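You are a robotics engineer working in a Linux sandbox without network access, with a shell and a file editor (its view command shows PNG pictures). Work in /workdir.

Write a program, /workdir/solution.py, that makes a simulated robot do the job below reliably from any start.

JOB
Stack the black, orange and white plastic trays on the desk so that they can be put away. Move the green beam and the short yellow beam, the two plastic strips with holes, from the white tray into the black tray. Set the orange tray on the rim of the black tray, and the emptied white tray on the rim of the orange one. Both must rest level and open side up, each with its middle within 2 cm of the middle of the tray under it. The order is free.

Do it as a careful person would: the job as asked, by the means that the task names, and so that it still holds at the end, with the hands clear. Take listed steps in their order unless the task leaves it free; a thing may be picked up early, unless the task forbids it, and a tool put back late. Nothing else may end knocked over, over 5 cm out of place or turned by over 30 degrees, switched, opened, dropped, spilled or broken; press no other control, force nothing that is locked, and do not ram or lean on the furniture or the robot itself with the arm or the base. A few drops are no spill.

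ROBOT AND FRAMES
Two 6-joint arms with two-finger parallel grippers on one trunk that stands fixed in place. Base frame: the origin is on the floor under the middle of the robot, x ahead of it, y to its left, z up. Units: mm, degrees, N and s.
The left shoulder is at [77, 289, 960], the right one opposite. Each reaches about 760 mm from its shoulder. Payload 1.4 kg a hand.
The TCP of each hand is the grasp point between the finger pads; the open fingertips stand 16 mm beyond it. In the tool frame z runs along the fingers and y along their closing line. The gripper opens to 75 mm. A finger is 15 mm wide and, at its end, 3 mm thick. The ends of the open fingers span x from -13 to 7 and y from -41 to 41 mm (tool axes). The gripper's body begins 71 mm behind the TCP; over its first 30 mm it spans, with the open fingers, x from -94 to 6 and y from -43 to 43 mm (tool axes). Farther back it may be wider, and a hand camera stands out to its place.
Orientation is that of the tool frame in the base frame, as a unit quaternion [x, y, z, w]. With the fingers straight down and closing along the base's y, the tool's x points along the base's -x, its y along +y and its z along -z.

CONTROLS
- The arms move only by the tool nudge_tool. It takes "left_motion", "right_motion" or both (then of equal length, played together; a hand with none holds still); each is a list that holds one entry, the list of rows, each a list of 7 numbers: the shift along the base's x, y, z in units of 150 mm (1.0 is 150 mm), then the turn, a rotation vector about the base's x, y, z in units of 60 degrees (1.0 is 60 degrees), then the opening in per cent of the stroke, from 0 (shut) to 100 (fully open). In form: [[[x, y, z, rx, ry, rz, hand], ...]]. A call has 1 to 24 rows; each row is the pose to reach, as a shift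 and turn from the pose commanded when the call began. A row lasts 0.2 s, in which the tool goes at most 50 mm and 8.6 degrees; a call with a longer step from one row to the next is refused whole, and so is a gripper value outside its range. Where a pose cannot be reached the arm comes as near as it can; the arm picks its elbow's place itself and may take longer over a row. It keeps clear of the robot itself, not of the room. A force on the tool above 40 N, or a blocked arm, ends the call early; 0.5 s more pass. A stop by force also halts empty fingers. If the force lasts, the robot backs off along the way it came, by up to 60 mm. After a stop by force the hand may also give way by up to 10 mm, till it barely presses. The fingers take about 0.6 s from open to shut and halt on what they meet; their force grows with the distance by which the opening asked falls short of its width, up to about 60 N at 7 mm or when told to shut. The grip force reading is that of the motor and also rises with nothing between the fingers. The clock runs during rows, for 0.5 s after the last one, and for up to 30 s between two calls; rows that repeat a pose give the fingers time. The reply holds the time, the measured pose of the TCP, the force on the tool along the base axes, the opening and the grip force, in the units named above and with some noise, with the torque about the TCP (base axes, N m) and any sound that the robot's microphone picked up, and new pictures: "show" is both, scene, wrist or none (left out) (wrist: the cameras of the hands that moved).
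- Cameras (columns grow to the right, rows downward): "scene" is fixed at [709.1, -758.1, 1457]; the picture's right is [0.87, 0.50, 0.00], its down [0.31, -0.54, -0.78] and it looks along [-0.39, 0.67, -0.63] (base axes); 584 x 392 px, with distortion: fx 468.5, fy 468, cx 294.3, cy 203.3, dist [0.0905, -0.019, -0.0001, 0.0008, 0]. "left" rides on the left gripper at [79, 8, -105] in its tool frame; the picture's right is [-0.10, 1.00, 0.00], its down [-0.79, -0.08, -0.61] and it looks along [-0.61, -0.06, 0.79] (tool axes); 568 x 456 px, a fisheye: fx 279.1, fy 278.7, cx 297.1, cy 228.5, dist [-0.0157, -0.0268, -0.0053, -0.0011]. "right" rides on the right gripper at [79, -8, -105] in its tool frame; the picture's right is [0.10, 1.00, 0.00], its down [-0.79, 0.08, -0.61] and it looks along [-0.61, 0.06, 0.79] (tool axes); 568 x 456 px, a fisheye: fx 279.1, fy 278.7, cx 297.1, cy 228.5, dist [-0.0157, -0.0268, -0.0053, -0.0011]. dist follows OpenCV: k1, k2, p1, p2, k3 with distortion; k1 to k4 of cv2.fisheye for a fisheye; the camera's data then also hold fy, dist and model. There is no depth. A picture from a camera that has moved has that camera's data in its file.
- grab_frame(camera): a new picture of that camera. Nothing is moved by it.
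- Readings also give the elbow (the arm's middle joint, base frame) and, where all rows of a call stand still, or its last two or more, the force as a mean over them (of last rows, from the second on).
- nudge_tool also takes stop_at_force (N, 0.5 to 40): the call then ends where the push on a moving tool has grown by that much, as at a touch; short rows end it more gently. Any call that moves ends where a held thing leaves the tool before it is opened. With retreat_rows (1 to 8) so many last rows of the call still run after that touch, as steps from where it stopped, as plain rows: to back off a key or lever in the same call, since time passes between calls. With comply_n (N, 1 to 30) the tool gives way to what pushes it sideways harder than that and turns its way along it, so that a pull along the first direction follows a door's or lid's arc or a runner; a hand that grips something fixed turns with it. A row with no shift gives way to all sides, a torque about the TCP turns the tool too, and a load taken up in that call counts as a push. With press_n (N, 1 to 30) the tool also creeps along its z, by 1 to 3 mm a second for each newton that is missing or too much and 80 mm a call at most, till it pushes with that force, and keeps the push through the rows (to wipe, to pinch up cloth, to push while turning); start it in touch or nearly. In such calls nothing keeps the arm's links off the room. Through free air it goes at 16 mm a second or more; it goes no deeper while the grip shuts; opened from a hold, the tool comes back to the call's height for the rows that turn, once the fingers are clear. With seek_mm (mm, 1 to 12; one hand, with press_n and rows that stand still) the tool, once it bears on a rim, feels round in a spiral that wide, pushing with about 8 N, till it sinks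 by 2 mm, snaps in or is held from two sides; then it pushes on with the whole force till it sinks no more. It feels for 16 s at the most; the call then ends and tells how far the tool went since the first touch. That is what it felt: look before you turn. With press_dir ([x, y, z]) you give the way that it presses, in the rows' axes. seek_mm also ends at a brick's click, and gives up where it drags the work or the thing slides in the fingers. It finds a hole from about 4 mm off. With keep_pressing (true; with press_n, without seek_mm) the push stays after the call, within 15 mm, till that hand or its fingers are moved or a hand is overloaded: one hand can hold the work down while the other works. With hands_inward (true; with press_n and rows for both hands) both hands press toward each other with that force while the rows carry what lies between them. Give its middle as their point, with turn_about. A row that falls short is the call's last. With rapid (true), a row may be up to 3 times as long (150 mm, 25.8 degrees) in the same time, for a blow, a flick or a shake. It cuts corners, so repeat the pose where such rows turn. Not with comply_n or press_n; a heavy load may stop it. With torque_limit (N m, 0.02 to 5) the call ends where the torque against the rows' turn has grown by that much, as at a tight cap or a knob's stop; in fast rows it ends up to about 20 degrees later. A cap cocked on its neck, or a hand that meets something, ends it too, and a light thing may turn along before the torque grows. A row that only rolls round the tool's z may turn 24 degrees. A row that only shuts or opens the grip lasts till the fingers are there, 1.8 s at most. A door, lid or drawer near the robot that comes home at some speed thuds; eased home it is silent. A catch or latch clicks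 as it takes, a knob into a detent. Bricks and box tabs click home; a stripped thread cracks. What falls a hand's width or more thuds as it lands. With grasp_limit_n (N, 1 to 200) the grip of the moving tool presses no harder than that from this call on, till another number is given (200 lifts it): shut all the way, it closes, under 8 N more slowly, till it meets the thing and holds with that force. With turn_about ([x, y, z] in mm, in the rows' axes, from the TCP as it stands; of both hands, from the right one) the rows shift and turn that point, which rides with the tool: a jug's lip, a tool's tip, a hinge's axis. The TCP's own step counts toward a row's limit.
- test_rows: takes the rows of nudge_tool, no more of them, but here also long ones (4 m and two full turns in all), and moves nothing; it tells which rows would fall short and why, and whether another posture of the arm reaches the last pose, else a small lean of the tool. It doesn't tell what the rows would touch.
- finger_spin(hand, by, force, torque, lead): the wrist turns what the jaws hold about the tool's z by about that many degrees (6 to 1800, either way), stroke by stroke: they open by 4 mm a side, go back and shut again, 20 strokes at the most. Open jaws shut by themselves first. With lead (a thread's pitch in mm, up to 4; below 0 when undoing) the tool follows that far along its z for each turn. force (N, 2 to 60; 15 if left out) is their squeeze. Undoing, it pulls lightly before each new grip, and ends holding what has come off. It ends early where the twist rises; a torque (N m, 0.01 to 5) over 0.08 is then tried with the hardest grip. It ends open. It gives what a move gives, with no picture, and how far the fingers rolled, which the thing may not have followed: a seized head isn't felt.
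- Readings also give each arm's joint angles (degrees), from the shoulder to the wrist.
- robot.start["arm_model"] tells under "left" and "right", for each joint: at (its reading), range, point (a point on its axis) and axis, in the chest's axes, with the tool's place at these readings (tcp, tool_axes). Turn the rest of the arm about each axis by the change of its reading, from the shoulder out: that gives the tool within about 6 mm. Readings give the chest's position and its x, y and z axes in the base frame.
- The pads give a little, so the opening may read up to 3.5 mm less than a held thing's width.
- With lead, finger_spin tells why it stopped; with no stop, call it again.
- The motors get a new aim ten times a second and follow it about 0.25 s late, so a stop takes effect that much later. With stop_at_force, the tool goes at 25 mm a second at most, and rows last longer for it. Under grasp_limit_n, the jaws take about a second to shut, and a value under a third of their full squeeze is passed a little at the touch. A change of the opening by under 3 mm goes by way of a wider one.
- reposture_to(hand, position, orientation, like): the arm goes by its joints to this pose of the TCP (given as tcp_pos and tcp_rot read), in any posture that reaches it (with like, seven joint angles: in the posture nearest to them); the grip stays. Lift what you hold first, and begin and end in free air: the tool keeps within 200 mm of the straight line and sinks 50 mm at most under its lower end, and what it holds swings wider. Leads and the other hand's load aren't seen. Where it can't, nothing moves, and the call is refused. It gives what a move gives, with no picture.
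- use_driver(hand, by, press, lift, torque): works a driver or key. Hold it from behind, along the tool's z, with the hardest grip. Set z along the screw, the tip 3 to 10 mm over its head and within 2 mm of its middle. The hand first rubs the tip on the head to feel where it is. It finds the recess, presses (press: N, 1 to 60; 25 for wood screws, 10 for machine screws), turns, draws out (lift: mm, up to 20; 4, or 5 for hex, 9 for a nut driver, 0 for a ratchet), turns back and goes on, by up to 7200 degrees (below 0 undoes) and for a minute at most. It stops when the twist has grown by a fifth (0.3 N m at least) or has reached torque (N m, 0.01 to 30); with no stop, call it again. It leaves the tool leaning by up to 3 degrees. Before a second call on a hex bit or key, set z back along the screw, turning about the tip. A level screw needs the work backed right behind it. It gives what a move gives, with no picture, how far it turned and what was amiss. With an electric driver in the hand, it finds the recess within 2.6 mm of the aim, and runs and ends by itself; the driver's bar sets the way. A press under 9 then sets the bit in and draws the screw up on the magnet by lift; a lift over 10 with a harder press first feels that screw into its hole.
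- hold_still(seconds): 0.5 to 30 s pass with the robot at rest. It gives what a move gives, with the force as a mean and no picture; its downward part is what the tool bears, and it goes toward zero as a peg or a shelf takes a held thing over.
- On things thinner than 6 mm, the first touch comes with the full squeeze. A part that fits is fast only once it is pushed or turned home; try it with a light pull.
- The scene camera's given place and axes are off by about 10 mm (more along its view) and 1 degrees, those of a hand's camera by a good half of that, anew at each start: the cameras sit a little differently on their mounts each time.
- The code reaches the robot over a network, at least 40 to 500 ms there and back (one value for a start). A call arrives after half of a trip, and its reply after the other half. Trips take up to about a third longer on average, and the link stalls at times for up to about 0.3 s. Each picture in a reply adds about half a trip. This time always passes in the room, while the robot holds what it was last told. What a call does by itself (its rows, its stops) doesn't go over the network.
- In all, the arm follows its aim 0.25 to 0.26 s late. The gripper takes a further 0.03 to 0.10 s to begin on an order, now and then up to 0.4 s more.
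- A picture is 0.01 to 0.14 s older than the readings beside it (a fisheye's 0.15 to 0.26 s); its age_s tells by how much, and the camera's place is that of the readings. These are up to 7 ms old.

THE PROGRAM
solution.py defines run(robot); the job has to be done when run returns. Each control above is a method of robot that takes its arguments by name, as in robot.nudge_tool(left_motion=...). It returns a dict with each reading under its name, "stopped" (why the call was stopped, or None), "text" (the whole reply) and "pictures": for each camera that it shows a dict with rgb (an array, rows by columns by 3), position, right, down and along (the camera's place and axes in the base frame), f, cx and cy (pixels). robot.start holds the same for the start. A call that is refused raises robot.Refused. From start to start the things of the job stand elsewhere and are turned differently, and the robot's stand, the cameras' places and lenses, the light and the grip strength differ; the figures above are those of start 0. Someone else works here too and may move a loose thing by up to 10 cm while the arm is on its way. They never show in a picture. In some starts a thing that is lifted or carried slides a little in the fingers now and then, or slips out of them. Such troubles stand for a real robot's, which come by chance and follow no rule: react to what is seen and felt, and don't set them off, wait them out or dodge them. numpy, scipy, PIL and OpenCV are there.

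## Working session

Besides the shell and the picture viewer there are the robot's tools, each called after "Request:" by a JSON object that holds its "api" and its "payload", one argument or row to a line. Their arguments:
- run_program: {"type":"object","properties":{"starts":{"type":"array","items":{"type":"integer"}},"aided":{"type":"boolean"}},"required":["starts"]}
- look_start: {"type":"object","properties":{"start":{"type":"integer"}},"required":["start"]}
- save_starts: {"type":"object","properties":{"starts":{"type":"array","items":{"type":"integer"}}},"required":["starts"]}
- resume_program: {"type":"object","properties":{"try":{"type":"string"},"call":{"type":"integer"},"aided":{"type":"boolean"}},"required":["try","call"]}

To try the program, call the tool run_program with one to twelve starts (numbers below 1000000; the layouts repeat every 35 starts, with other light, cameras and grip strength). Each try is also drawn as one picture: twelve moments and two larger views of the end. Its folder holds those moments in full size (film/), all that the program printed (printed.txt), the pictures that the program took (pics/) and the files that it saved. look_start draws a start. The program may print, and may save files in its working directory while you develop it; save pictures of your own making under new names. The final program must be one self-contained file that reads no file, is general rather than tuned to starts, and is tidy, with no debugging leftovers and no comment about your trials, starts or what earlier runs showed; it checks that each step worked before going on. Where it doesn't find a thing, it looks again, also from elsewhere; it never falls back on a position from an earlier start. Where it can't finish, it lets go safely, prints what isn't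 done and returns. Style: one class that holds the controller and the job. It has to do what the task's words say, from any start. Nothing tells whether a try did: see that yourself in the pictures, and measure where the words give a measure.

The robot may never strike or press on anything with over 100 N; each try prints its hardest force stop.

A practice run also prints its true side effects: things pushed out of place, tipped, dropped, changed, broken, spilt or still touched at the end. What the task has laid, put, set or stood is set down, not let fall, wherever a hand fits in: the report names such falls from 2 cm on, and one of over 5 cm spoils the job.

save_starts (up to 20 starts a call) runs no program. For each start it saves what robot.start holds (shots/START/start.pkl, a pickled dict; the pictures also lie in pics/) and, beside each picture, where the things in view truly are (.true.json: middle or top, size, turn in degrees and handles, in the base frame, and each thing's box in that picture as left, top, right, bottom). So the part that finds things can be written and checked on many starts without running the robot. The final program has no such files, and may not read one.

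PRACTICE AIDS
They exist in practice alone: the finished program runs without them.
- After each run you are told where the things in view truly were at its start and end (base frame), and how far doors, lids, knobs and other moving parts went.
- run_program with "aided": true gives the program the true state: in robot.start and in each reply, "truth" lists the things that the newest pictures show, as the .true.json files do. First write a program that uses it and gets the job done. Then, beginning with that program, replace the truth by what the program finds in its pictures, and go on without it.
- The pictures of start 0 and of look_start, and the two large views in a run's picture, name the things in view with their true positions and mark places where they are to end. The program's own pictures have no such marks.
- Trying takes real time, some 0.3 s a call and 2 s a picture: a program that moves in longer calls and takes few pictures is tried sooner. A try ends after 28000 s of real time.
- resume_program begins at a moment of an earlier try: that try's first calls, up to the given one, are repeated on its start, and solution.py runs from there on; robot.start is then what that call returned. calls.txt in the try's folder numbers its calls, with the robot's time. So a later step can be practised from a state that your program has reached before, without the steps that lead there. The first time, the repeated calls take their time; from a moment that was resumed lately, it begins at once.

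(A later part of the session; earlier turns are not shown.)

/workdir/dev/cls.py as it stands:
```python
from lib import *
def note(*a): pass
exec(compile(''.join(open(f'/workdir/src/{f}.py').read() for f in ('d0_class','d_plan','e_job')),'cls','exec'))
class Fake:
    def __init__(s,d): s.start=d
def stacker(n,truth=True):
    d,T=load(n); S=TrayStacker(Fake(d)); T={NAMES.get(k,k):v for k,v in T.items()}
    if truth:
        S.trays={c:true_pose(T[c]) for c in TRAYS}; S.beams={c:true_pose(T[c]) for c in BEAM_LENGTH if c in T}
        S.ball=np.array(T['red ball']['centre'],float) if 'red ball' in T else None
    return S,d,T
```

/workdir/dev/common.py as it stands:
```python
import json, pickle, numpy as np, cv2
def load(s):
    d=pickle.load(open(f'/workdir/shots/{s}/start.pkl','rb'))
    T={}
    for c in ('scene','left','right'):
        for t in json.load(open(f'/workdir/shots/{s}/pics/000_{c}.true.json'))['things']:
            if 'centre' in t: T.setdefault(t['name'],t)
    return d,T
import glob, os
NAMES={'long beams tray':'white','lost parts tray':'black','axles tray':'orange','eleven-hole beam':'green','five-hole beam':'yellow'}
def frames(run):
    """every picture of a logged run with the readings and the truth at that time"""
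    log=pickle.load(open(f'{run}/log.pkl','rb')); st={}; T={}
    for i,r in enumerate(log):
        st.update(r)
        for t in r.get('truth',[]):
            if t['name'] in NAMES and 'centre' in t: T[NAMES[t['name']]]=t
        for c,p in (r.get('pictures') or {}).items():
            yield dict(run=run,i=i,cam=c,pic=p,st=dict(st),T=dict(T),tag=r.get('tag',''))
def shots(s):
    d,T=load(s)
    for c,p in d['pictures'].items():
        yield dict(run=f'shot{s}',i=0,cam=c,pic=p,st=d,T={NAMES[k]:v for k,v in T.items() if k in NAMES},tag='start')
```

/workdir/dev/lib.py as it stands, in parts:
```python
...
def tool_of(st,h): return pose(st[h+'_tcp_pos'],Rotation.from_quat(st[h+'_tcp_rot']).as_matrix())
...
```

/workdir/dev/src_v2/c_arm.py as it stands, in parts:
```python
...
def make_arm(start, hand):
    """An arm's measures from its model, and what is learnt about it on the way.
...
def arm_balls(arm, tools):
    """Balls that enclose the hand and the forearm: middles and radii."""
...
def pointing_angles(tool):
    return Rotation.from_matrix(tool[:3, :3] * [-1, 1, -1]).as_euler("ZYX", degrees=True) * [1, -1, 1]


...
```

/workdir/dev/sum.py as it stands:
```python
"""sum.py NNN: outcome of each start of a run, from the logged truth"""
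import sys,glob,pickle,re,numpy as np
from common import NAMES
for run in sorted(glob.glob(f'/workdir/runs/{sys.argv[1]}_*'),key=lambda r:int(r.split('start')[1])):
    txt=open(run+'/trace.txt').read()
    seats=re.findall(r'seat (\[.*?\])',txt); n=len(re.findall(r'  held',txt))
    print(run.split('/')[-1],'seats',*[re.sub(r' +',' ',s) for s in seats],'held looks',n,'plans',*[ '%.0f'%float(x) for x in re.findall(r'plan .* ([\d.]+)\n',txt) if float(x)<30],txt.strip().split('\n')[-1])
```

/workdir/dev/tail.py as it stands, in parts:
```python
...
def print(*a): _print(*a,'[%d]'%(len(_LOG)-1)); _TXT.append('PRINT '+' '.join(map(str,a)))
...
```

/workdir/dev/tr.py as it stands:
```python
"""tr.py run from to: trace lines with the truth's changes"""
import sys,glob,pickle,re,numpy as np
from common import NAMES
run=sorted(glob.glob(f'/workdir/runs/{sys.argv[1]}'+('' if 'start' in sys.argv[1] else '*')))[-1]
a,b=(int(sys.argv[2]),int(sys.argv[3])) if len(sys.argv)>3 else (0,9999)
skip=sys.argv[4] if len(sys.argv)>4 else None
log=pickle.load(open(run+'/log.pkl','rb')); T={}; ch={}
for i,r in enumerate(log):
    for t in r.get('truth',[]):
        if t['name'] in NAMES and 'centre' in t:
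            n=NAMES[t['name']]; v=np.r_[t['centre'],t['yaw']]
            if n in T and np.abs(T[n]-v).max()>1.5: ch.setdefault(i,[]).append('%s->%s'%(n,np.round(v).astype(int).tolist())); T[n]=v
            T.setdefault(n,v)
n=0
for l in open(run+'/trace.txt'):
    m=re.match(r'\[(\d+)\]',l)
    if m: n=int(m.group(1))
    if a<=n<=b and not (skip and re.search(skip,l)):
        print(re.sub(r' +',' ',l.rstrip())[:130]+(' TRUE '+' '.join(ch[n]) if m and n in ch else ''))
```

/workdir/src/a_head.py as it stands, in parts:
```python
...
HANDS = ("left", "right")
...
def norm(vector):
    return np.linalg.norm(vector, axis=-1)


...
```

Request:
{"api": "run_program", "payload": {
  "starts": [16,17,18,20,21,22,23,24],
  "aided": true
}}

```text
start 16: the program ran to its end; ended at 206 s after 82 calls; force stops 0; side effects: none; picture: runs/012_start16/film.png
truly, at the start (base frame, mm): eleven-hole beam middle [500.0, -180.0, 749.0], turned -90.0 degrees; lost parts tray top [524.0, 45.0, 743.0], turned -47.0 degrees; five-hole beam middle [455.0, -180.0, 749.0], turned -90.0 degrees; axles tray middle [439.0, 278.0, 760.0], turned -90.0 degrees; lost parts tray middle [524.0, 45.0, 760.0], turned -47.0 degrees; long beams tray middle [480.0, -180.0, 760.0], turned -90.0 degrees; red ball middle [520.0, -368.0, 766.0], turned -90.0 degrees; main keyboard grave key middle [459.0, -446.0, 757.0], slid to -0.0 (shut 0.0, open 4.0); main keyboard escape key middle [485.0, -439.0, 757.0], slid to -0.0 (shut 0.0, open 4.0); main keyboard tab key middle [442.0, -456.0, 757.0], slid to -0.0 (shut 0.0, open 4.0); main keyboard caps lock key middle [425.0, -463.0, 757.0], slid to -0.0 (shut 0.0, open 4.0); main keyboard first control key middle [387.0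, -469.0, 757.0], slid to -0.0 (shut 0.0, open 4.0); main keyboard first shift key middle [408.0, -473.0, 757.0], slid to -0.0 (shut 0.0, open 4.0); main keyboard digit one key middle [464.0, -464.0, 757.0], slid to -0.0 (shut 0.0, open 4.0); main keyboard letter q key middle [449.0, -479.0, 757.0], slid to -0.0 (shut 0.0, open 4.0); main keyboard first system key middle [393.0, -492.0, 757.0], slid to -0.0 (shut 0.0, open 4.0)
truly, at the end (base frame, mm): eleven-hole beam middle [509.0, 65.0, 749.0], turned -178.0 degrees; axles tray middle [521.0, 37.0, 800.0], turned -133.0 degrees; lost parts tray middle [524.0, 45.0, 760.0], turned -47.0 degrees; long beams tray middle [526.0, 36.0, 840.0], turned -72.0 degrees; main keyboard first control key middle [387.0, -469.0, 757.0], slid to -0.0 (shut 0.0, open 4.0); main keyboard first shift key middle [408.0, -473.0, 757.0], slid to -0.0 (shut 0.0, open 4.0); main keyboard caps lock key middle [425.0, -463.0, 757.0], slid to -0.0 (shut 0.0, open 4.0); main keyboard tab key middle [442.0, -456.0, 757.0], slid to -0.0 (shut 0.0, open 4.0); main keyboard first system key middle [393.0, -492.0, 757.0], slid to -0.0 (shut 0.0, open 4.0); main keyboard grave key middle [459.0, -446.0, 757.0], slid to -0.0 (shut 0.0, open 4.0); main keyboard letter a key middle [432.0, -489.0, 757.0], slid to -0.0 (shut 0.0, open 4.0); main keyboard letter z key middle [416.0, -503.0, 757.0], slid to -0.0 (shut 0.0, open 4.0); main keyboard letter q key middle [449.0, -479.0, 757.0], slid to -0.0 (shut 0.0, open 4.0); main keyboard digit one key middle [464.0, -464.0, 757.0], slid to -0.0 (shut 0.0, open 4.0); main keyboard first alt key middle [400.0, -515.0, 757.0], slid to -0.0 (shut 0.0, open 4.0); main keyboard escape key middle [485.0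, -439.0, 757.0], slid to -0.0 (shut 0.0, open 4.0)
truly, parts that move: main keyboard grave key slides from 0 (shut) to 4 (open) mm: -0 at the start, -0 to -0 on the way, -0 at the end; main keyboard escape key slides from 0 (shut) to 4 (open) mm: -0 at the start, -0 to -0 on the way, -0 at the end; main keyboard tab key slides from 0 (shut) to 4 (open) mm: -0 at the start, -0 to -0 on the way, -0 at the end; main keyboard caps lock key slides from 0 (shut) to 4 (open) mm: -0 at the start, -0 to -0 on the way, -0 at the end; main keyboard first control key slides from 0 (shut) to 4 (open) mm: -0 at the start, -0 to -0 on the way, -0 at the end; main keyboard first shift key slides from 0 (shut) to 4 (open) mm: -0 at the start, -0 to -0 on the way, -0 at the end; main keyboard digit one key slides from 0 (shut) to 4 (open) mm: -0 at the start, -0 to -0 on the way, -0 at the end; main keyboard letter q key slides from 0 (shut) to 4 (open) mm: -0 at the start, -0 to -0 on the way, -0 at the end
done [82]

start 17: the program ran to its end; ended at 223 s after 86 calls; force stops 0; side effects: none; picture: runs/012_start17/film.png
truly, at the start (base frame, mm): eleven-hole beam middle [550.0, -230.0, 749.0], turned -90.0 degrees; lost parts tray top [468.0, 29.0, 743.0], turned 99.0 degrees; five-hole beam middle [505.0, -230.0, 749.0], turned -90.0 degrees; axles tray middle [600.0, 258.0, 760.0], turned -90.0 degrees; lost parts tray middle [468.0, 29.0, 760.0], turned 99.0 degrees; long beams tray middle [530.0, -230.0, 760.0], turned -90.0 degrees; main keyboard first control key middle [437.0, -519.0, 757.0], slid to -0.0 (shut 0.0, open 4.0); main keyboard first system key middle [443.0, -542.0, 757.0], slid to -0.0 (shut 0.0, open 4.0); main keyboard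 first shift key middle [458.0, -523.0, 757.0], slid to -0.0 (shut 0.0, open 4.0); main keyboard first alt key middle [450.0, -565.0, 757.0], slid to -0.0 (shut 0.0, open 4.0); main keyboard caps lock key middle [475.0, -513.0, 757.0], slid to -0.0 (shut 0.0, open 4.0); main keyboard letter z key middle [466.0, -553.0, 757.0], slid to -0.0 (shut 0.0, open 4.0); main keyboard letter a key middle [482.0, -539.0, 757.0], slid to -0.0 (shut 0.0, open 4.0); main keyboard tab key middle [492.0, -506.0, 757.0], slid to -0.0 (shut 0.0, open 4.0); main keyboard letter x key middle [471.0, -571.0, 757.0], slid to -0.0 (shut 0.0, open 4.0); main keyboard letter s key middle [487.0, -557.0, 757.0], slid to -0.0 (shut 0.0, open 4.0)
truly, at the end (base frame, mm): eleven-hole beam middle [454.0, 4.0, 749.0], turned -57.0 degrees; five-hole beam middle [501.0, 7.0, 749.0], turned -82.0 degrees; axles tray middle [466.0, 27.0, 800.0], turned -169.0 degrees; lost parts tray middle [467.0, 28.0, 760.0], turned 98.0 degrees; long beams tray middle [466.0, 25.0, 840.0], turned -70.0 degrees; main keyboard first control key middle [437.0, -519.0, 757.0], slid to -0.0 (shut 0.0, open 4.0); main keyboard first shift key middle [458.0, -523.0, 757.0], slid to -0.0 (shut 0.0, open 4.0); main keyboard caps lock key middle [475.0, -513.0, 757.0], slid to -0.0 (shut 0.0, open 4.0); main keyboard first system key middle [443.0, -542.0, 757.0], slid to -0.0 (shut 0.0, open 4.0); main keyboard tab key middle [492.0, -506.0, 757.0], slid to -0.0 (shut 0.0, open 4.0); main keyboard grave key middle [509.0, -496.0, 757.0], slid to -0.0 (shut 0.0, open 4.0); red ball middle [570.0, -418.0, 766.0], turned -90.0 degrees; main keyboard letter a key middle [482.0, -539.0, 757.0], slid to -0.0 (shut 0.0,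 open 4.0); main keyboard letter z key middle [466.0, -553.0, 757.0], slid to -0.0 (shut 0.0, open 4.0); main keyboard letter q key middle [499.0, -529.0, 757.0], slid to -0.0 (shut 0.0, open 4.0); main keyboard escape key middle [535.0, -489.0, 757.0], slid to -0.0 (shut 0.0, open 4.0)
truly, parts that move: main keyboard first control key slides from 0 (shut) to 4 (open) mm: -0 at the start, -0 to -0 on the way, -0 at the end; main keyboard first system key slides from 0 (shut) to 4 (open) mm: -0 at the start, -0 to -0 on the way, -0 at the end; main keyboard first shift key slides from 0 (shut) to 4 (open) mm: -0 at the start, -0 to -0 on the way, -0 at the end; main keyboard first alt key slides from 0 (shut) to 4 (open) mm: -0 at the start, -0 to -0 on the way, -0 at the end; main keyboard caps lock key slides from 0 (shut) to 4 (open) mm: -0 at the start, -0 to -0 on the way, -0 at the end; main keyboard letter z key slides from 0 (shut) to 4 (open) mm: -0 at the start, -0 to -0 on the way, -0 at the end; main keyboard letter a key slides from 0 (shut) to 4 (open) mm: -0 at the start, -0 to -0 on the way, -0 at the end; main keyboard tab key slides from 0 (shut) to 4 (open) mm: -0 at the start, -0 to -0 on the way, -0 at the end
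done [86]

start 18: the program ran to its end; ended at 247 s after 91 calls; force stops 0; side effects: none; picture: runs/012_start18/film.png
truly, at the start (base frame, mm): eleven-hole beam middle [500.0, -180.0, 749.0], turned -90.0 degrees; lost parts tray top [506.0, 66.0, 743.0], turned -149.0 degrees; five-hole beam middle [455.0, -180.0, 749.0], turned -90.0 degrees; axles tray middle [515.0, 286.0, 760.0], turned -90.0 degrees; lost parts tray middle [506.0, 66.0, 760.0], turned -149.0 degrees; long beams tray middle [480.0, -180.0, 760.0], turned -90.0 degrees; main keyboard first control key middle [387.0, -469.0, 757.0], slid to -0.0 (shut 0.0, open 4.0); main keyboard first system key middle [393.0, -492.0, 757.0], slid to -0.0 (shut 0.0, open 4.0); main keyboard first shift key middle [408.0, -473.0, 757.0], slid to -0.0 (shut 0.0, open 4.0); main keyboard first alt key middle [400.0, -515.0, 757.0], slid to -0.0 (shut 0.0, open 4.0); main keyboard caps lock key middle [425.0, -463.0, 757.0], slid to -0.0 (shut 0.0, open 4.0); main keyboard letter z key middle [416.0, -503.0, 757.0], slid to -0.0 (shut 0.0, open 4.0); main keyboard letter a key middle [432.0, -489.0, 757.0], slid to -0.0 (shut 0.0, open 4.0); main keyboard letter x key middle [422.0, -521.0, 757.0], slid to -0.0 (shut 0.0, open 4.0); main keyboard tab key middle [442.0, -456.0, 757.0], slid to -0.0 (shut 0.0, open 4.0); main keyboard letter s key middle [437.0, -507.0, 757.0], slid to -0.0 (shut 0.0, open 4.0)
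truly, at the end (base frame, mm): eleven-hole beam middle [480.0, 54.0, 749.0], turned -108.0 degrees; lost parts tray top [503.0, 68.0, 743.0], turned -149.0 degrees; five-hole beam middle [450.0, 67.0, 749.0], turned -121.0 degrees; axles tray middle [506.0, 78.0, 800.0], turned -65.0 degrees; lost parts tray middle [503.0, 68.0, 760.0], turned -149.0 degrees; long beams tray middle [509.0, 77.0, 840.0], turned -122.0 degrees; main keyboard first control key middle [387.0, -469.0, 757.0], slid to -0.0 (shut 0.0, open 4.0); main keyboard first shift key middle [408.0, -473.0, 757.0], slid to -0.0 (shut 0.0, open 4.0); main keyboard caps lock key middle [425.0, -463.0, 757.0], slid to -0.0 (shut 0.0, open 4.0); main keyboard tab key middle [442.0, -456.0, 757.0], slid to -0.0 (shut 0.0, open 4.0); main keyboard first system key middle [393.0, -492.0, 757.0], slid to -0.0 (shut 0.0, open 4.0); main keyboard grave key middle [459.0, -446.0, 757.0], slid to -0.0 (shut 0.0, open 4.0); main keyboard letter a key middle [432.0, -489.0, 757.0], slid to -0.0 (shut 0.0, open 4.0); main keyboard letter q key middle [449.0, -479.0, 757.0], slid to -0.0 (shut 0.0, open 4.0); main keyboard letter z key middle [416.0, -503.0, 757.0], slid to -0.0 (shut 0.0, open 4.0); main keyboard digit one key middle [465.0, -464.0, 757.0], slid to -0.0 (shut 0.0, open 4.0)
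truly, parts that move: main keyboard first control key slides from 0 (shut) to 4 (open) mm: -0 at the start, -0 to -0 on the way, -0 at the end; main keyboard first system key slides from 0 (shut) to 4 (open) mm: -0 at the start, -0 to -0 on the way, -0 at the end; main keyboard first shift key slides from 0 (shut) to 4 (open) mm: -0 at the start, -0 to -0 on the way, -0 at the end; main keyboard first alt key slides from 0 (shut) to 4 (open) mm: -0 at the start, -0 to -0 on the way, -0 at the end; main keyboard caps lock key slides from 0 (shut) to 4 (open) mm: -0 at the start, -0 to -0 on the way, -0 at the end; main keyboard letter z key slides from 0 (shut) to 4 (open) mm: -0 at the start, -0 to -0 on the way, -0 at the end; main keyboard letter a key slides from 0 (shut) to 4 (open) mm: -0 at the start, -0 to -0 on the way, -0 at the end; main keyboard letter x key slides from 0 (shut) to 4 (open) mm: -0 at the start, -0 to -0 on the way, -0 at the end
done [91]

start 20: the program ran to its end; ended at 328 s after 154 calls; force stops 0; side effects: none; picture: runs/012_start20/film.png
truly, at the start (base frame, mm): eleven-hole beam middle [500.0, -230.0, 749.0], turned -90.0 degrees; lost parts tray top [467.0, -23.0, 743.0], turned 160.0 degrees; five-hole beam middle [455.0, -230.0, 749.0], turned -90.0 degrees; axles tray middle [493.0, 201.0, 760.0], turned -90.0 degrees; lost parts tray middle [467.0, -23.0, 760.0], turned 160.0 degrees; long beams tray middle [480.0, -230.0, 760.0], turned -90.0 degrees; main keyboard first control key middle [387.0, -519.0, 757.0], slid to -0.0 (shut 0.0, open 4.0); main keyboard first system key middle [393.0, -542.0, 757.0], slid to -0.0 (shut 0.0, open 4.0); main keyboard first alt key middle [400.0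, -565.0, 757.0], slid to -0.0 (shut 0.0, open 4.0); main keyboard first shift key middle [408.0, -523.0, 757.0], slid to -0.0 (shut 0.0, open 4.0); main keyboard letter z key middle [416.0, -553.0, 757.0], slid to -0.0 (shut 0.0, open 4.0); main keyboard caps lock key middle [425.0, -513.0, 757.0], slid to -0.0 (shut 0.0, open 4.0); main keyboard letter x key middle [421.0, -571.0, 757.0], slid to -0.0 (shut 0.0, open 4.0); main keyboard letter a key middle [432.0, -539.0, 757.0], slid to -0.0 (shut 0.0, open 4.0); main keyboard letter s key middle [437.0, -557.0, 757.0], slid to -0.0 (shut 0.0, open 4.0); main keyboard letter c key middle [427.0, -589.0, 757.0], slid to -0.0 (shut 0.0, open 4.0)
truly, at the end (base frame, mm): eleven-hole beam middle [445.0, -32.0, 749.0], turned -38.0 degrees; axles tray middle [465.0, -23.0, 800.0], turned -112.0 degrees; lost parts tray middle [467.0, -22.0, 760.0], turned 160.0 degrees; long beams tray middle [467.0, -24.0, 840.0], turned -28.0 degrees; main keyboard first control key middle [387.0, -519.0, 757.0], slid to -0.0 (shut 0.0, open 4.0); main keyboard caps lock key middle [425.0, -513.0, 757.0], slid to -0.0 (shut 0.0, open 4.0); main keyboard first shift key middle [408.0, -523.0, 757.0], slid to -0.0 (shut 0.0, open 4.0); main keyboard tab key middle [442.0, -506.0, 757.0], slid to -0.0 (shut 0.0, open 4.0); red ball middle [520.0, -418.0, 766.0], turned -90.0 degrees; main keyboard grave key middle [459.0, -496.0, 757.0], slid to -0.0 (shut 0.0, open 4.0); main keyboard first system key middle [393.0, -542.0, 757.0], slid to -0.0 (shut 0.0, open 4.0); main keyboard escape key middle [485.0, -489.0, 757.0], slid to -0.0 (shut 0.0, open 4.0); main keyboard digit one key middle [464.0, -514.0, 757.0], slid to -0.0 (shut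 0.0, open 4.0); main keyboard letter a key middle [432.0, -539.0, 757.0], slid to -0.0 (shut 0.0, open 4.0); main keyboard letter q key middle [449.0, -529.0, 757.0], slid to -0.0 (shut 0.0, open 4.0); main keyboard letter z key middle [416.0, -553.0, 757.0], slid to -0.0 (shut 0.0, open 4.0)
truly, parts that move: main keyboard first control key slides from 0 (shut) to 4 (open) mm: -0 at the start, -0 to -0 on the way, -0 at the end; main keyboard first system key slides from 0 (shut) to 4 (open) mm: -0 at the start, -0 to -0 on the way, -0 at the end; main keyboard first alt key slides from 0 (shut) to 4 (open) mm: -0 at the start, -0 to -0 on the way, -0 at the end; main keyboard first shift key slides from 0 (shut) to 4 (open) mm: -0 at the start, -0 to -0 on the way, -0 at the end; main keyboard letter z key slides from 0 (shut) to 4 (open) mm: -0 at the start, -0 to -0 on the way, -0 at the end; main keyboard caps lock key slides from 0 (shut) to 4 (open) mm: -0 at the start, -0 to -0 on the way, -0 at the end; main keyboard letter x key slides from 0 (shut) to 4 (open) mm: -0 at the start, -0 to -0 on the way, -0 at the end; main keyboard letter a key slides from 0 (shut) to 4 (open) mm: -0 at the start, -0 to -0 on the way, -0 at the end
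 not get there: out of reach [77]
the right arm did not get there: out of reach [78]
the left arm did not get there: out of reach [79]
the right arm did not get there: out of reach [80]
the left arm did not get there: out of reach [81]
the right arm did not get there: out of reach [82]
the right arm did not get there: out of reach [83]
the left arm did not get there: out of reach [84]
the right arm did not get there: out of reach [85]
the left arm did not get there: out of reach [86]
the right arm did not get there: out of reach [87]
the right arm did not get there: out of reach [88]
the left arm did not get there: out of reach [89]
the right arm did not get there: out of reach [90]
the left arm did not get there: out of reach [91]
the right arm did not get there: out of reach [92]
the right arm did not get there: out of reach [93]
the left arm did not get there: out of reach [94]
the right arm did not get there: out of reach [95]
the left arm did not get there: out of reach [96]
the right arm did not get there: out of reach [97]
the right arm did not get there: out of reach [98]
the left arm did not get there: out of reach [99]
the right arm did not get there: out of reach [100]
the left arm did not get there: out of reach [101]
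the right arm did not get there: out of reach [102]
the right arm did not get there: out of reach [103]
the left arm did not get there: out of reach [104]
the right arm did not get there: out of reach [105]
the left arm did not get there: out of reach [106]
the right arm did not get there: out of reach [107]
the right arm did not get there: out of reach [108]
the left arm did not get there: out of reach [109]
the right arm did not get there: out of reach [110]
the left arm did not get there: out of reach [111]
the right arm did not get there: out of reach [112]
the right arm did not get there: out of reach [113]
the left arm did not get there: out of reach [114]
the right arm did not get there: out of reach [115]
the left arm did not get there: out of reach [116]
the right arm did not get there: out of reach [117]
the right arm did not get there: out of reach [118]
the left arm did not get there: out of reach [119]
the right arm did not get there: out of reach [120]
the left arm did not get there: out of reach [121]
the right arm did not get there: out of reach [122]
the right arm did not get there: out of reach [123]
the left arm did not get there: out of reach [124]
the right arm did not get there: out of reach [125]
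done [154]

start 21: the program ran to its end; ended at 242 s after 84 calls; force stops 0; side effects: none; picture: runs/012_start21/film.png
truly, at the start (base frame, mm): eleven-hole beam middle [500.0, -230.0, 749.0], turned -90.0 degrees; lost parts tray top [588.0, 29.0, 743.0], turned -122.0 degrees; five-hole beam middle [455.0, -230.0, 749.0], turned -90.0 degrees; axles tray middle [424.0, 324.0, 760.0], turned -90.0 degrees; lost parts tray middle [588.0, 29.0, 760.0], turned -122.0 degrees; long beams tray middle [480.0, -230.0, 760.0], turned -90.0 degrees; main keyboard first control key middle [387.0, -519.0, 757.0], slid to -0.0 (shut 0.0, open 4.0); main keyboard first system key middle [393.0, -542.0, 757.0], slid to -0.0 (shut 0.0, open 4.0); main keyboard first shift key middle [408.0, -523.0, 757.0], slid to -0.0 (shut 0.0, open 4.0); main keyboard first alt key middle [400.0, -565.0, 757.0], slid to -0.0 (shut 0.0, open 4.0); main keyboard caps lock key middle [425.0, -513.0, 757.0], slid to -0.0 (shut 0.0, open 4.0); main keyboard letter z key middle [416.0, -553.0, 757.0], slid to -0.0 (shut 0.0, open 4.0); main keyboard letter a key middle [432.0, -539.0, 757.0], slid to -0.0 (shut 0.0, open 4.0); main keyboard tab key middle [442.0, -506.0, 757.0], slid to -0.0 (shut 0.0, open 4.0); main keyboard letter x key middle [421.0, -571.0, 757.0], slid to -0.0 (shut 0.0, open 4.0); main keyboard letter s key middle [437.0, -557.0, 757.0], slid to -0.0 (shut 0.0, open 4.0)
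truly, at the end (base frame, mm): eleven-hole beam middle [569.0, 16.0, 749.0], turned 32.0 degrees; lost parts tray top [588.0, 29.0, 743.0], turned -122.0 degrees; five-hole beam middle [581.0, -14.0, 749.0], turned -140.0 degrees; axles tray middle [591.0, 29.0, 800.0], turned -59.0 degrees; lost parts tray middle [588.0, 29.0, 760.0], turned -122.0 degrees; long beams tray middle [594.0, 28.0, 840.0], turned -109.0 degrees; main keyboard first control key middle [387.0, -519.0, 757.0], slid to -0.0 (shut 0.0, open 4.0); main keyboard caps lock key middle [425.0, -513.0, 757.0], slid to -0.0 (shut 0.0, open 4.0); main keyboard first shift key middle [408.0, -523.0, 757.0], slid to -0.0 (shut 0.0, open 4.0); main keyboard tab key middle [442.0, -506.0, 757.0], slid to -0.0 (shut 0.0, open 4.0); red ball middle [520.0, -418.0, 766.0], turned -90.0 degrees; main keyboard grave key middle [459.0, -496.0, 757.0], slid to -0.0 (shut 0.0, open 4.0); main keyboard first system key middle [393.0, -542.0, 757.0], slid to -0.0 (shut 0.0, open 4.0); main keyboard escape key middle [485.0, -489.0, 757.0], slid to -0.0 (shut 0.0, open 4.0); main keyboard digit one key middle [464.0, -514.0, 757.0], slid to -0.0 (shut 0.0, open 4.0); main keyboard letter a key middle [432.0, -539.0, 757.0], slid to -0.0 (shut 0.0, open 4.0)
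truly, parts that move: main keyboard first control key slides from 0 (shut) to 4 (open) mm: -0 at the start, -0 to -0 on the way, -0 at the end; main keyboard first system key slides from 0 (shut) to 4 (open) mm: -0 at the start, -0 to -0 on the way, -0 at the end; main keyboard first shift key slides from 0 (shut) to 4 (open) mm: -0 at the start, -0 to -0 on the way, -0 at the end; main keyboard first alt key slides from 0 (shut) to 4 (open) mm: -0 at the start, -0 to -0 on the way, -0 at the end; main keyboard caps lock key slides from 0 (shut) to 4 (open) mm: -0 at the start, -0 to -0 on the way, -0 at the end; main keyboard letter z key slides from 0 (shut) to 4 (open) mm: -0 at the start, -0 to -0 on the way, -0 at the end; main keyboard letter a key slides from 0 (shut) to 4 (open) mm: -0 at the start, -0 to -0 on the way, -0 at the end; main keyboard tab key slides from 0 (shut) to 4 (open) mm: -0 at the start, -0 to -0 on the way, -0 at the end
a thing has been moved [40]
done [84]

start 22: the program ran to its end; ended at 215 s after 78 calls; force stops 0; side effects: none; picture: runs/012_start22/film.png
truly, at the start (base frame, mm): eleven-hole beam middle [600.0, -230.0, 749.0], turned -90.0 degrees; lost parts tray top [639.0, 7.0, 743.0], turned 77.0 degrees; five-hole beam middle [555.0, -230.0, 749.0], turned -90.0 degrees; axles tray middle [513.0, 294.0, 760.0], turned -90.0 degrees; lost parts tray middle [639.0, 7.0, 760.0], turned 77.0 degrees; long beams tray middle [580.0, -230.0, 760.0], turned -90.0 degrees; main keyboard first control key middle [487.0, -519.0, 757.0], slid to -0.0 (shut 0.0, open 4.0); main keyboard first system key middle [493.0, -542.0, 757.0], slid to -0.0 (shut 0.0, open 4.0); main keyboard first shift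 key middle [508.0, -523.0, 757.0], slid to -0.0 (shut 0.0, open 4.0); main keyboard first alt key middle [500.0, -565.0, 757.0], slid to -0.0 (shut 0.0, open 4.0); main keyboard caps lock key middle [525.0, -514.0, 757.0], slid to -0.0 (shut 0.0, open 4.0); main keyboard letter z key middle [516.0, -553.0, 757.0], slid to -0.0 (shut 0.0, open 4.0); main keyboard letter a key middle [532.0, -539.0, 757.0], slid to -0.0 (shut 0.0, open 4.0); main keyboard letter x key middle [521.0, -571.0, 757.0], slid to -0.0 (shut 0.0, open 4.0); main keyboard tab key middle [542.0, -506.0, 757.0], slid to -0.0 (shut 0.0, open 4.0); main keyboard letter s key middle [537.0, -557.0, 757.0], slid to -0.0 (shut 0.0, open 4.0)
truly, at the end (base frame, mm): eleven-hole beam middle [629.0, -22.0, 749.0], turned -147.0 degrees; axles tray middle [639.0, 5.0, 800.0], turned -179.0 degrees; lost parts tray middle [639.0, 7.0, 760.0], turned 77.0 degrees; long beams tray middle [640.0, 9.0, 840.0], turned -96.0 degrees; main keyboard first control key middle [487.0, -519.0, 757.0], slid to -0.0 (shut 0.0, open 4.0); main keyboard first shift key middle [508.0, -523.0, 757.0], slid to -0.0 (shut 0.0, open 4.0); main keyboard first system key middle [493.0, -542.0, 757.0], slid to -0.0 (shut 0.0, open 4.0); main keyboard caps lock key middle [525.0, -514.0, 757.0], slid to -0.0 (shut 0.0, open 4.0); main keyboard tab key middle [542.0, -506.0, 757.0], slid to -0.0 (shut 0.0, open 4.0); main keyboard first alt key middle [500.0, -565.0, 757.0], slid to -0.0 (shut 0.0, open 4.0); main keyboard letter z key middle [516.0, -553.0, 757.0], slid to -0.0 (shut 0.0, open 4.0); main keyboard letter a key middle [532.0, -539.0, 757.0], slid to -0.0 (shut 0.0, open 4.0); main keyboard letter q key middle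 [549.0, -529.0, 757.0], slid to -0.0 (shut 0.0, open 4.0); red ball middle [620.0, -418.0, 766.0], turned -90.0 degrees; main keyboard letter s key middle [537.0, -557.0, 757.0], slid to -0.0 (shut 0.0, open 4.0); main keyboard letter x key middle [521.0, -571.0, 757.0], slid to -0.0 (shut 0.0, open 4.0)
truly, parts that move: main keyboard first control key slides from 0 (shut) to 4 (open) mm: -0 at the start, -0 to -0 on the way, -0 at the end; main keyboard first system key slides from 0 (shut) to 4 (open) mm: -0 at the start, -0 to -0 on the way, -0 at the end; main keyboard first shift key slides from 0 (shut) to 4 (open) mm: -0 at the start, -0 to -0 on the way, -0 at the end; main keyboard first alt key slides from 0 (shut) to 4 (open) mm: -0 at the start, -0 to -0 on the way, -0 at the end; main keyboard caps lock key slides from 0 (shut) to 4 (open) mm: -0 at the start, -0 to -0 on the way, -0 at the end; main keyboard letter z key slides from 0 (shut) to 4 (open) mm: -0 at the start, -0 to -0 on the way, -0 at the end; main keyboard letter a key slides from 0 (shut) to 4 (open) mm: -0 at the start, -0 to -0 on the way, -0 at the end; main keyboard letter x key slides from 0 (shut) to 4 (open) mm: -0 at the start, -0 to -0 on the way, -0 at the end
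done [78]

start 23: the program ran to its end; ended at 217 s after 79 calls; force stops 0; side effects: none; picture: runs/012_start23/film.png
truly, at the start (base frame, mm): eleven-hole beam middle [550.0, -180.0, 749.0], turned -90.0 degrees; lost parts tray top [563.0, 110.0, 743.0], turned -105.0 degrees; five-hole beam middle [505.0, -180.0, 749.0], turned -90.0 degrees; axles tray middle [585.0, 329.0, 760.0], turned -90.0 degrees; lost parts tray middle [563.0, 110.0, 760.0], turned -105.0 degrees; long beams tray middle [530.0, -180.0, 760.0], turned -90.0 degrees; main keyboard first control key middle [437.0, -469.0, 757.0], slid to -0.0 (shut 0.0, open 4.0); main keyboard first system key middle [443.0, -492.0, 757.0], slid to -0.0 (shut 0.0, open 4.0); main keyboard first shift key middle [458.0, -473.0, 757.0], slid to -0.0 (shut 0.0, open 4.0); main keyboard first alt key middle [450.0, -515.0, 757.0], slid to -0.0 (shut 0.0, open 4.0); main keyboard letter z key middle [466.0, -503.0, 757.0], slid to -0.0 (shut 0.0, open 4.0); main keyboard caps lock key middle [475.0, -463.0, 757.0], slid to -0.0 (shut 0.0, open 4.0); main keyboard letter x key middle [471.0, -521.0, 757.0], slid to -0.0 (shut 0.0, open 4.0); main keyboard letter a key middle [482.0, -489.0, 757.0], slid to -0.0 (shut 0.0, open 4.0); main keyboard tab key middle [492.0, -456.0, 757.0], slid to -0.0 (shut 0.0, open 4.0); main keyboard letter s key middle [487.0, -507.0, 757.0], slid to -0.0 (shut 0.0, open 4.0)
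truly, at the end (base frame, mm): eleven-hole beam middle [548.0, 76.0, 749.0], turned -152.0 degrees; lost parts tray top [563.0, 110.0, 743.0], turned -105.0 degrees; five-hole beam middle [550.0, 114.0, 749.0], turned -152.0 degrees; axles tray middle [563.0, 106.0, 800.0], turned -40.0 degrees; lost parts tray middle [563.0, 110.0, 760.0], turned -105.0 degrees; long beams tray middle [563.0, 108.0, 840.0], turned -123.0 degrees; main keyboard first control key middle [437.0, -469.0, 757.0], slid to -0.0 (shut 0.0, open 4.0); main keyboard first shift key middle [458.0, -473.0, 757.0], slid to -0.0 (shut 0.0, open 4.0); main keyboard first system key middle [443.0, -492.0, 757.0], slid to -0.0 (shut 0.0, open 4.0); main keyboard caps lock key middle [475.0, -463.0, 757.0], slid to -0.0 (shut 0.0, open 4.0); main keyboard tab key middle [492.0, -456.0, 757.0], slid to -0.0 (shut 0.0, open 4.0); main keyboard grave key middle [509.0, -446.0, 757.0], slid to -0.0 (shut 0.0, open 4.0); main keyboard first alt key middle [450.0, -515.0, 757.0], slid to -0.0 (shut 0.0, open 4.0); main keyboard letter z key middle [466.0, -503.0, 757.0], slid to -0.0 (shut 0.0, open 4.0); main keyboard letter a key middle [482.0, -489.0, 757.0], slid to -0.0 (shut 0.0, open 4.0); main keyboard letter q key middle [499.0, -479.0, 757.0], slid to -0.0 (shut 0.0, open 4.0)
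truly, parts that move: main keyboard first control key slides from 0 (shut) to 4 (open) mm: -0 at the start, -0 to -0 on the way, -0 at the end; main keyboard first system key slides from 0 (shut) to 4 (open) mm: -0 at the start, -0 to -0 on the way, -0 at the end; main keyboard first shift key slides from 0 (shut) to 4 (open) mm: -0 at the start, -0 to -0 on the way, -0 at the end; main keyboard first alt key slides from 0 (shut) to 4 (open) mm: -0 at the start, -0 to -0 on the way, -0 at the end; main keyboard letter z key slides from 0 (shut) to 4 (open) mm: -0 at the start, -0 to -0 on the way, -0 at the end; main keyboard caps lock key slides from 0 (shut) to 4 (open) mm: -0 at the start, -0 to -0 on the way, -0 at the end; main keyboard letter x key slides from 0 (shut) to 4 (open) mm: -0 at the start, -0 to -0 on the way, -0 at the end; main keyboard letter a key slides from 0 (shut) to 4 (open) mm: -0 at the start, -0 to -0 on the way, -0 at the end
done [79]

start 24: the program ran to its end; ended at 222 s after 80 calls; force stops 0; side effects: none; picture: runs/012_start24/film.png
truly, at the start (base frame, mm): eleven-hole beam middle [550.0, -230.0, 749.0], turned -90.0 degrees; lost parts tray top [586.0, 15.0, 743.0], turned 24.0 degrees; five-hole beam middle [505.0, -230.0, 749.0], turned -90.0 degrees; axles tray middle [477.0, 349.0, 760.0], turned -90.0 degrees; lost parts tray middle [586.0, 15.0, 760.0], turned 24.0 degrees; long beams tray middle [530.0, -230.0, 760.0], turned -90.0 degrees; main keyboard first control key middle [437.0, -519.0, 757.0], slid to -0.0 (shut 0.0, open 4.0); main keyboard first system key middle [443.0, -542.0, 757.0], slid to -0.0 (shut 0.0, open 4.0); main keyboard first shift key middle [458.0, -523.0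, 757.0], slid to -0.0 (shut 0.0, open 4.0); main keyboard first alt key middle [450.0, -565.0, 757.0], slid to -0.0 (shut 0.0, open 4.0); main keyboard caps lock key middle [475.0, -513.0, 757.0], slid to -0.0 (shut 0.0, open 4.0); main keyboard letter z key middle [466.0, -553.0, 757.0], slid to -0.0 (shut 0.0, open 4.0); main keyboard letter a key middle [482.0, -539.0, 757.0], slid to -0.0 (shut 0.0, open 4.0); main keyboard tab key middle [492.0, -506.0, 757.0], slid to -0.0 (shut 0.0, open 4.0); main keyboard letter x key middle [471.0, -571.0, 757.0], slid to -0.0 (shut 0.0, open 4.0); main keyboard letter s key middle [487.0, -557.0, 757.0], slid to -0.0 (shut 0.0, open 4.0)
truly, at the end (base frame, mm): eleven-hole beam middle [575.0, -12.0, 749.0], turned -167.0 degrees; lost parts tray top [586.0, 15.0, 743.0], turned 24.0 degrees; five-hole beam middle [537.0, 20.0, 749.0], turned -152.0 degrees; axles tray middle [586.0, 13.0, 800.0], turned -65.0 degrees; lost parts tray middle [586.0, 15.0, 760.0], turned 24.0 degrees; long beams tray middle [588.0, 18.0, 840.0], turned -133.0 degrees; main keyboard first control key middle [437.0, -519.0, 757.0], slid to -0.0 (shut 0.0, open 4.0); main keyboard first shift key middle [458.0, -523.0, 757.0], slid to -0.0 (shut 0.0, open 4.0); main keyboard caps lock key middle [475.0, -513.0, 757.0], slid to -0.0 (shut 0.0, open 4.0); main keyboard first system key middle [443.0, -542.0, 757.0], slid to -0.0 (shut 0.0, open 4.0); main keyboard tab key middle [492.0, -506.0, 757.0], slid to -0.0 (shut 0.0, open 4.0); main keyboard grave key middle [509.0, -496.0, 757.0], slid to -0.0 (shut 0.0, open 4.0); main keyboard letter a key middle [482.0, -539.0, 757.0], slid to -0.0 (shut 0.0, open 4.0); red ball middle [570.0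, -418.0, 766.0], turned -90.0 degrees; main keyboard letter z key middle [466.0, -553.0, 757.0], slid to -0.0 (shut 0.0, open 4.0); main keyboard letter q key middle [499.0, -529.0, 757.0], slid to -0.0 (shut 0.0, open 4.0)
truly, parts that move: main keyboard first control key slides from 0 (shut) to 4 (open) mm: -0 at the start, -0 to -0 on the way, -0 at the end; main keyboard first system key slides from 0 (shut) to 4 (open) mm: -0 at the start, -0 to -0 on the way, -0 at the end; main keyboard first shift key slides from 0 (shut) to 4 (open) mm: -0 at the start, -0 to -0 on the way, -0 at the end; main keyboard first alt key slides from 0 (shut) to 4 (open) mm: -0 at the start, -0 to -0 on the way, -0 at the end; main keyboard caps lock key slides from 0 (shut) to 4 (open) mm: -0 at the start, -0 to -0 on the way, -0 at the end; main keyboard letter z key slides from 0 (shut) to 4 (open) mm: -0 at the start, -0 to -0 on the way, -0 at the end; main keyboard letter a key slides from 0 (shut) to 4 (open) mm: -0 at the start, -0 to -0 on the way, -0 at the end; main keyboard tab key slides from 0 (shut) to 4 (open) mm: -0 at the start, -0 to -0 on the way, -0 at the end
done [80]
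```

```bash
cd /workdir/dev; python3 sum.py 012; grep -n -m2 PRINT ../runs/012_start20/trace.txt; N=$(grep -m1 -B1 PRINT ../runs/012_start20/trace.txt | head -1 | sed 's/\[\([0-9]*\)\].*/\1/'); python3 tr.py 012_start20 $((N-6)) $((N+3)) 'ball|fit|PRINT'; python3 - $N <<'E'
from cls import *
N=int(sys.argv[1]); log=pickle.load(open('/workdir/runs/012_start20/log.pkl','rb')); A={h:make_arm(log[0],h) for h in HANDS}
for i in (N-1,N,N+1,N+2,125,126,127):
    r=log[i]
    if 'time_s' not in r: continue
    B={h:arm_balls(A[h],tool_of(r,h)) for h in HANDS}
    g=norm(B['left'][0][:,None]-B['right'][0])-B['left'][1][:,None]-B['right'][1]
    print(i,round(g.min()),np.unravel_index(g.argmin(),g.shape)[0],np.unravel_index(g.argmin(),g.shape)[1],[pointing_angles(tool_of(r,h)) for h in HANDS],[l[-90:] for l in r['text'].split('\n') if 'out of' in l])
E
```

```text
012_start16 seats [ -0.2 -10.3 40. ] [ 3.6 0.3 40. ] held looks 6 plans 5 2 2 8 2 2 0 10 0 7 2 2 cpu 88
012_start17 seats [-1.4 -1.7 40. ] [ 0.7 0.6 40. ] held looks 6 plans 1 0 1 1 1 1 0 0 cpu 92
012_start18 seats [ 4. 5.1 40. ] [ 2.9 1. 40. ] held looks 7 plans 7 1 1 12 2 2 0 0 7 2 2 cpu 101
012_start20 seats [ 1.2 0.1 40. ] held looks 6 plans 10 0 0 20 0 0 0 8 0 16 0 16 0 16 0 16 0 16 0 16 0 16 0 16 0 16 0 16 0 16 0 0 cpu 132
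012_start21 seats [ 3.3 0.1 40. ] [ 2.9 0.5 40. ] held looks 6 plans 3 3 24 3 3 2 2 2 9 2 10 3 4 cpu 91
012_start22 seats [-0.3 -2.2 40. ] [ 2. 4.7 40. ] held looks 7 plans 6 6 8 8 4 4 4 4 cpu 94
012_start23 seats [ 0. -2.8 40. ] [ 1. 1.4 40. ] held looks 8 plans 4 4 20 6 6 1 1 9 4 4 cpu 88
012_start24 seats [-1. -1.2 40. ] [ 2.1 2.5 40. ] held looks 6 plans 2 3 2 2 2 2 15 3 3 cpu 87
219:PRINT the left arm did not get there: out of reach
221:PRINT the left arm did not get there: out of reach
[67] look right
 held 0.61 22.78 [-12.2 3.2 22.8 -0.5 0.7 2.4]
[68] t=177.7 left rows=4 p=[408.7, -1.9, 820.6] F=[-4.4, 4.6, -0.1] w=2.5 TRUE orange->[466, -26, 809, -111]
 miss [-0.8 1.8 1. 0.5 -0.1 0.1] ang [-112.8 0.4 -0.1]
[69] look right
 held 0.61 8.01 [-1.6 -2.8 8. -0.3 0.1 -0.5]
[70] t=180.6 left rows=4 p=[409.2, -0.4, 811.3] F=[-1.6, 1.3, 3.3] w=2.5 TRUE orange->[466, -25, 800, -111]
 miss [ 0.8 0.6 -3.7 -0.1 0. 0.2] ang [-112.4 0.6 0. ]
[71] look right
 held 0.62 -0.60 [-0.8 -1.8 0. 0.1 0.1 -0.2]
[72] t=183.5 left rows=2 p=[408.7, -1.0, 812.1] F=[-0.9, -1.4, 0.3] w=26.6
[73] t=184.7 left rows=5 p=[410.0, -0.5, 842.2] F=[4.7, -5.5, -1.9] w=26.6
[74] t=185.5 left rows=3 p=[409.7, -0.9, 842.1] F=[0.0, -1.2, -1.9] w=26.6
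[75] t=186.2 right rows=21 p=[533.4, -155.7, 956.8] F=[-1.5, -0.3, -0.2] w=74.7
[76] t=187.0 left rows=3 p=[409.8, -1.0, 842.2] F=[1.7, -1.2, -1.7] w=26.6
72 69 7 3 [array([-110.4,   -0.8,    0. ]), array([79.6, 35.3, -6.3])] []
73 61 6 3 [array([-110.1,   -1. ,    0.4]), array([79.6, 35.3, -6.3])] ['arm can: row 3 (row 3: the arm would meet the other arm; short by 11.0 mm and 0.0 degrees)']
74 61 6 3 [array([-110.1,   -1. ,    0.4]), array([79.6, 35.3, -6.3])] ['arm can: row 1 (row 1: the arm would meet the other arm; short by 20.0 mm and 1.0 degrees)']
75 61 6 3 [array([-110.1,   -1. ,    0.4]), array([79.6, 35.3, -6.3])] ['arm can: row 1 (row 1: the arm would meet the other arm; short by 12.0 mm and 3.0 degrees)']
125 60 6 3 [array([-110.1,   -0.8,    1. ]), array([79.5, 35.3, -6. ])] ['arm can: row 1 (row 1: the arm would meet the other arm; short by 10.0 mm and 3.0 degrees)']
126 60 6 3 [array([-110.1,   -0.8,    1. ]), array([79.5, 35.3, -6. ])] ['arm can: row 1 (row 1: the arm would meet the other arm; short by 18.0 mm and 1.0 degrees)']
127 203 6 3 [array([-53.9,   3.8,   0. ]), array([79.5, 35.3, -6. ])] []
```

```bash
cd /workdir/dev; python3 tr.py 012_start18 52 66 'ball|miss|plan|fit black 0.[0-9]* 0.[0-4]' | cut -c1-140 | uniq | head -40; python3 -c "
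import cv2,glob
f=sorted(glob.glob('/workdir/runs/012_start20/film/*')); print(len(f)); cv2.imwrite('m1.png',cv2.imread(f[7]))"
```

```text
[52] look left
 fit orange 0.68 0.90 [517.6 280.8 741.8 91. ] tilt 3.0 [0.4 0.3 0.6 0.4 0.6 0.2]
 register orange True [515.8 287. 740. 90.7] twist [-1.2 1.4 -1.9] shift [0.5 3.1 4.1]
[53] t=159.2 left rows=7 p=[450.0, 287.1, 786.4] F=[0.1, -1.0, 1.3] w=36.0
[54] look left
 fit orange 0.68 0.85 [515.8 288.5 740.7 90.7] tilt 2.0 [0.3 0.3 0.5 0.3 0.4 0.2]
 register orange True [515.8 287. 740. 90.7] twist [-3.1 2. -1.7] shift [-1.1 1.2 1.2]
[55] t=162.1 left rows=5 p=[452.9, 288.8, 769.2] F=[-1.3, 0.4, 2.1] w=36.0
[56] t=163.5 left rows=2 p=[455.0, 289.0, 768.4] F=[-0.2, -0.6, 3.1] w=2.6 TRUE orange->[517, 286, 760, -90]
[57] t=165.7 left rows=7 p=[452.9, 289.2, 835.2] F=[-0.8, -1.4, -3.3] w=2.3 TRUE orange->[515, 287, 823, -90]
[58] t=168.7 left rows=11 p=[445.8, 44.1, 835.3] F=[-4.0, 3.3, -0.2] w=2.3 TRUE orange->[505, 67, 823, -65]
[59] look right
 fit orange 0.52 0.75 [507.7 57.4 805.6 114.6] tilt 1.8 [0.9 2.6 1.2 0.5 0.8 0.9]
 fit orange 0.52 0.74 [507.8 56.6 805.9 114.6] tilt 1.9 [0.9 2.8 1.3 0.5 0.8 0.9]
 fit black 0.55 0.51 [506.2 70. 740.1 30.9] tilt 0.3 [0.9 1.6 1.1 0.5 0.5 0.7]
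 fit black 0.55 0.51 [506.1 70.2 740. 30.9] tilt 0.3 [1. 1.9 1.3 0.5 0.5 0.8]
 held 0.52 25.62 [ 1.4 -12.3 25.6 -1.8 -0.5 -0.3]
[60] t=172.6 left rows=4 p=[444.6, 54.6, 819.8] F=[-0.5, 0.1, 1.4] w=2.3 TRUE orange->[502, 76, 808, -65]
[61] look right
 fit orange 0.53 0.73 [504.7 65.7 790.8 114.4] tilt 0.6 [0.8 2.5 1.2 0.5 0.9 0.8]
 fit orange 0.54 0.73 [504.8 65.2 791.1 114.4] tilt 0.9 [0.8 2.8 1.3 0.5 0.9 0.8]
 held 0.53 10.80 [-1.6 -3.9 10.8 -0.4 0.4 -0.6]
[62] t=176.8 left rows=4 p=[448.1, 56.6, 810.4] F=[2.8, -3.2, 4.4] w=2.3 TRUE orange->[505, 78, 800, -65]
[63] look right
 fit orange 0.53 0.72 [508.5 67.8 783.2 114.8] tilt 0.6 [0.8 2.8 1.4 0.5 1. 0.8]
 fit orange 0.54 0.72 [508.8 66.4 784.2 115.1] tilt 1.1 [0.9 3.3 1.6 0.6 1. 0.8]
 held 0.53 3.20 [ 1.5 4.9 0. -0.5 -0.4 -0.1]
[64] t=180.9 left rows=2 p=[447.1, 57.6, 806.0] F=[-0.2, -0.1, 1.4] w=26.3
[65] t=182.7 left rows=5 p=[450.1, 57.4, 861.8] F=[-0.2, 0.9, -3.3] w=26.3
[66] t=186.6 left rows=15 p=[333.6, 349.7, 931.2] F=[2.8, 0.2, 0.2] w=75.0
12
```

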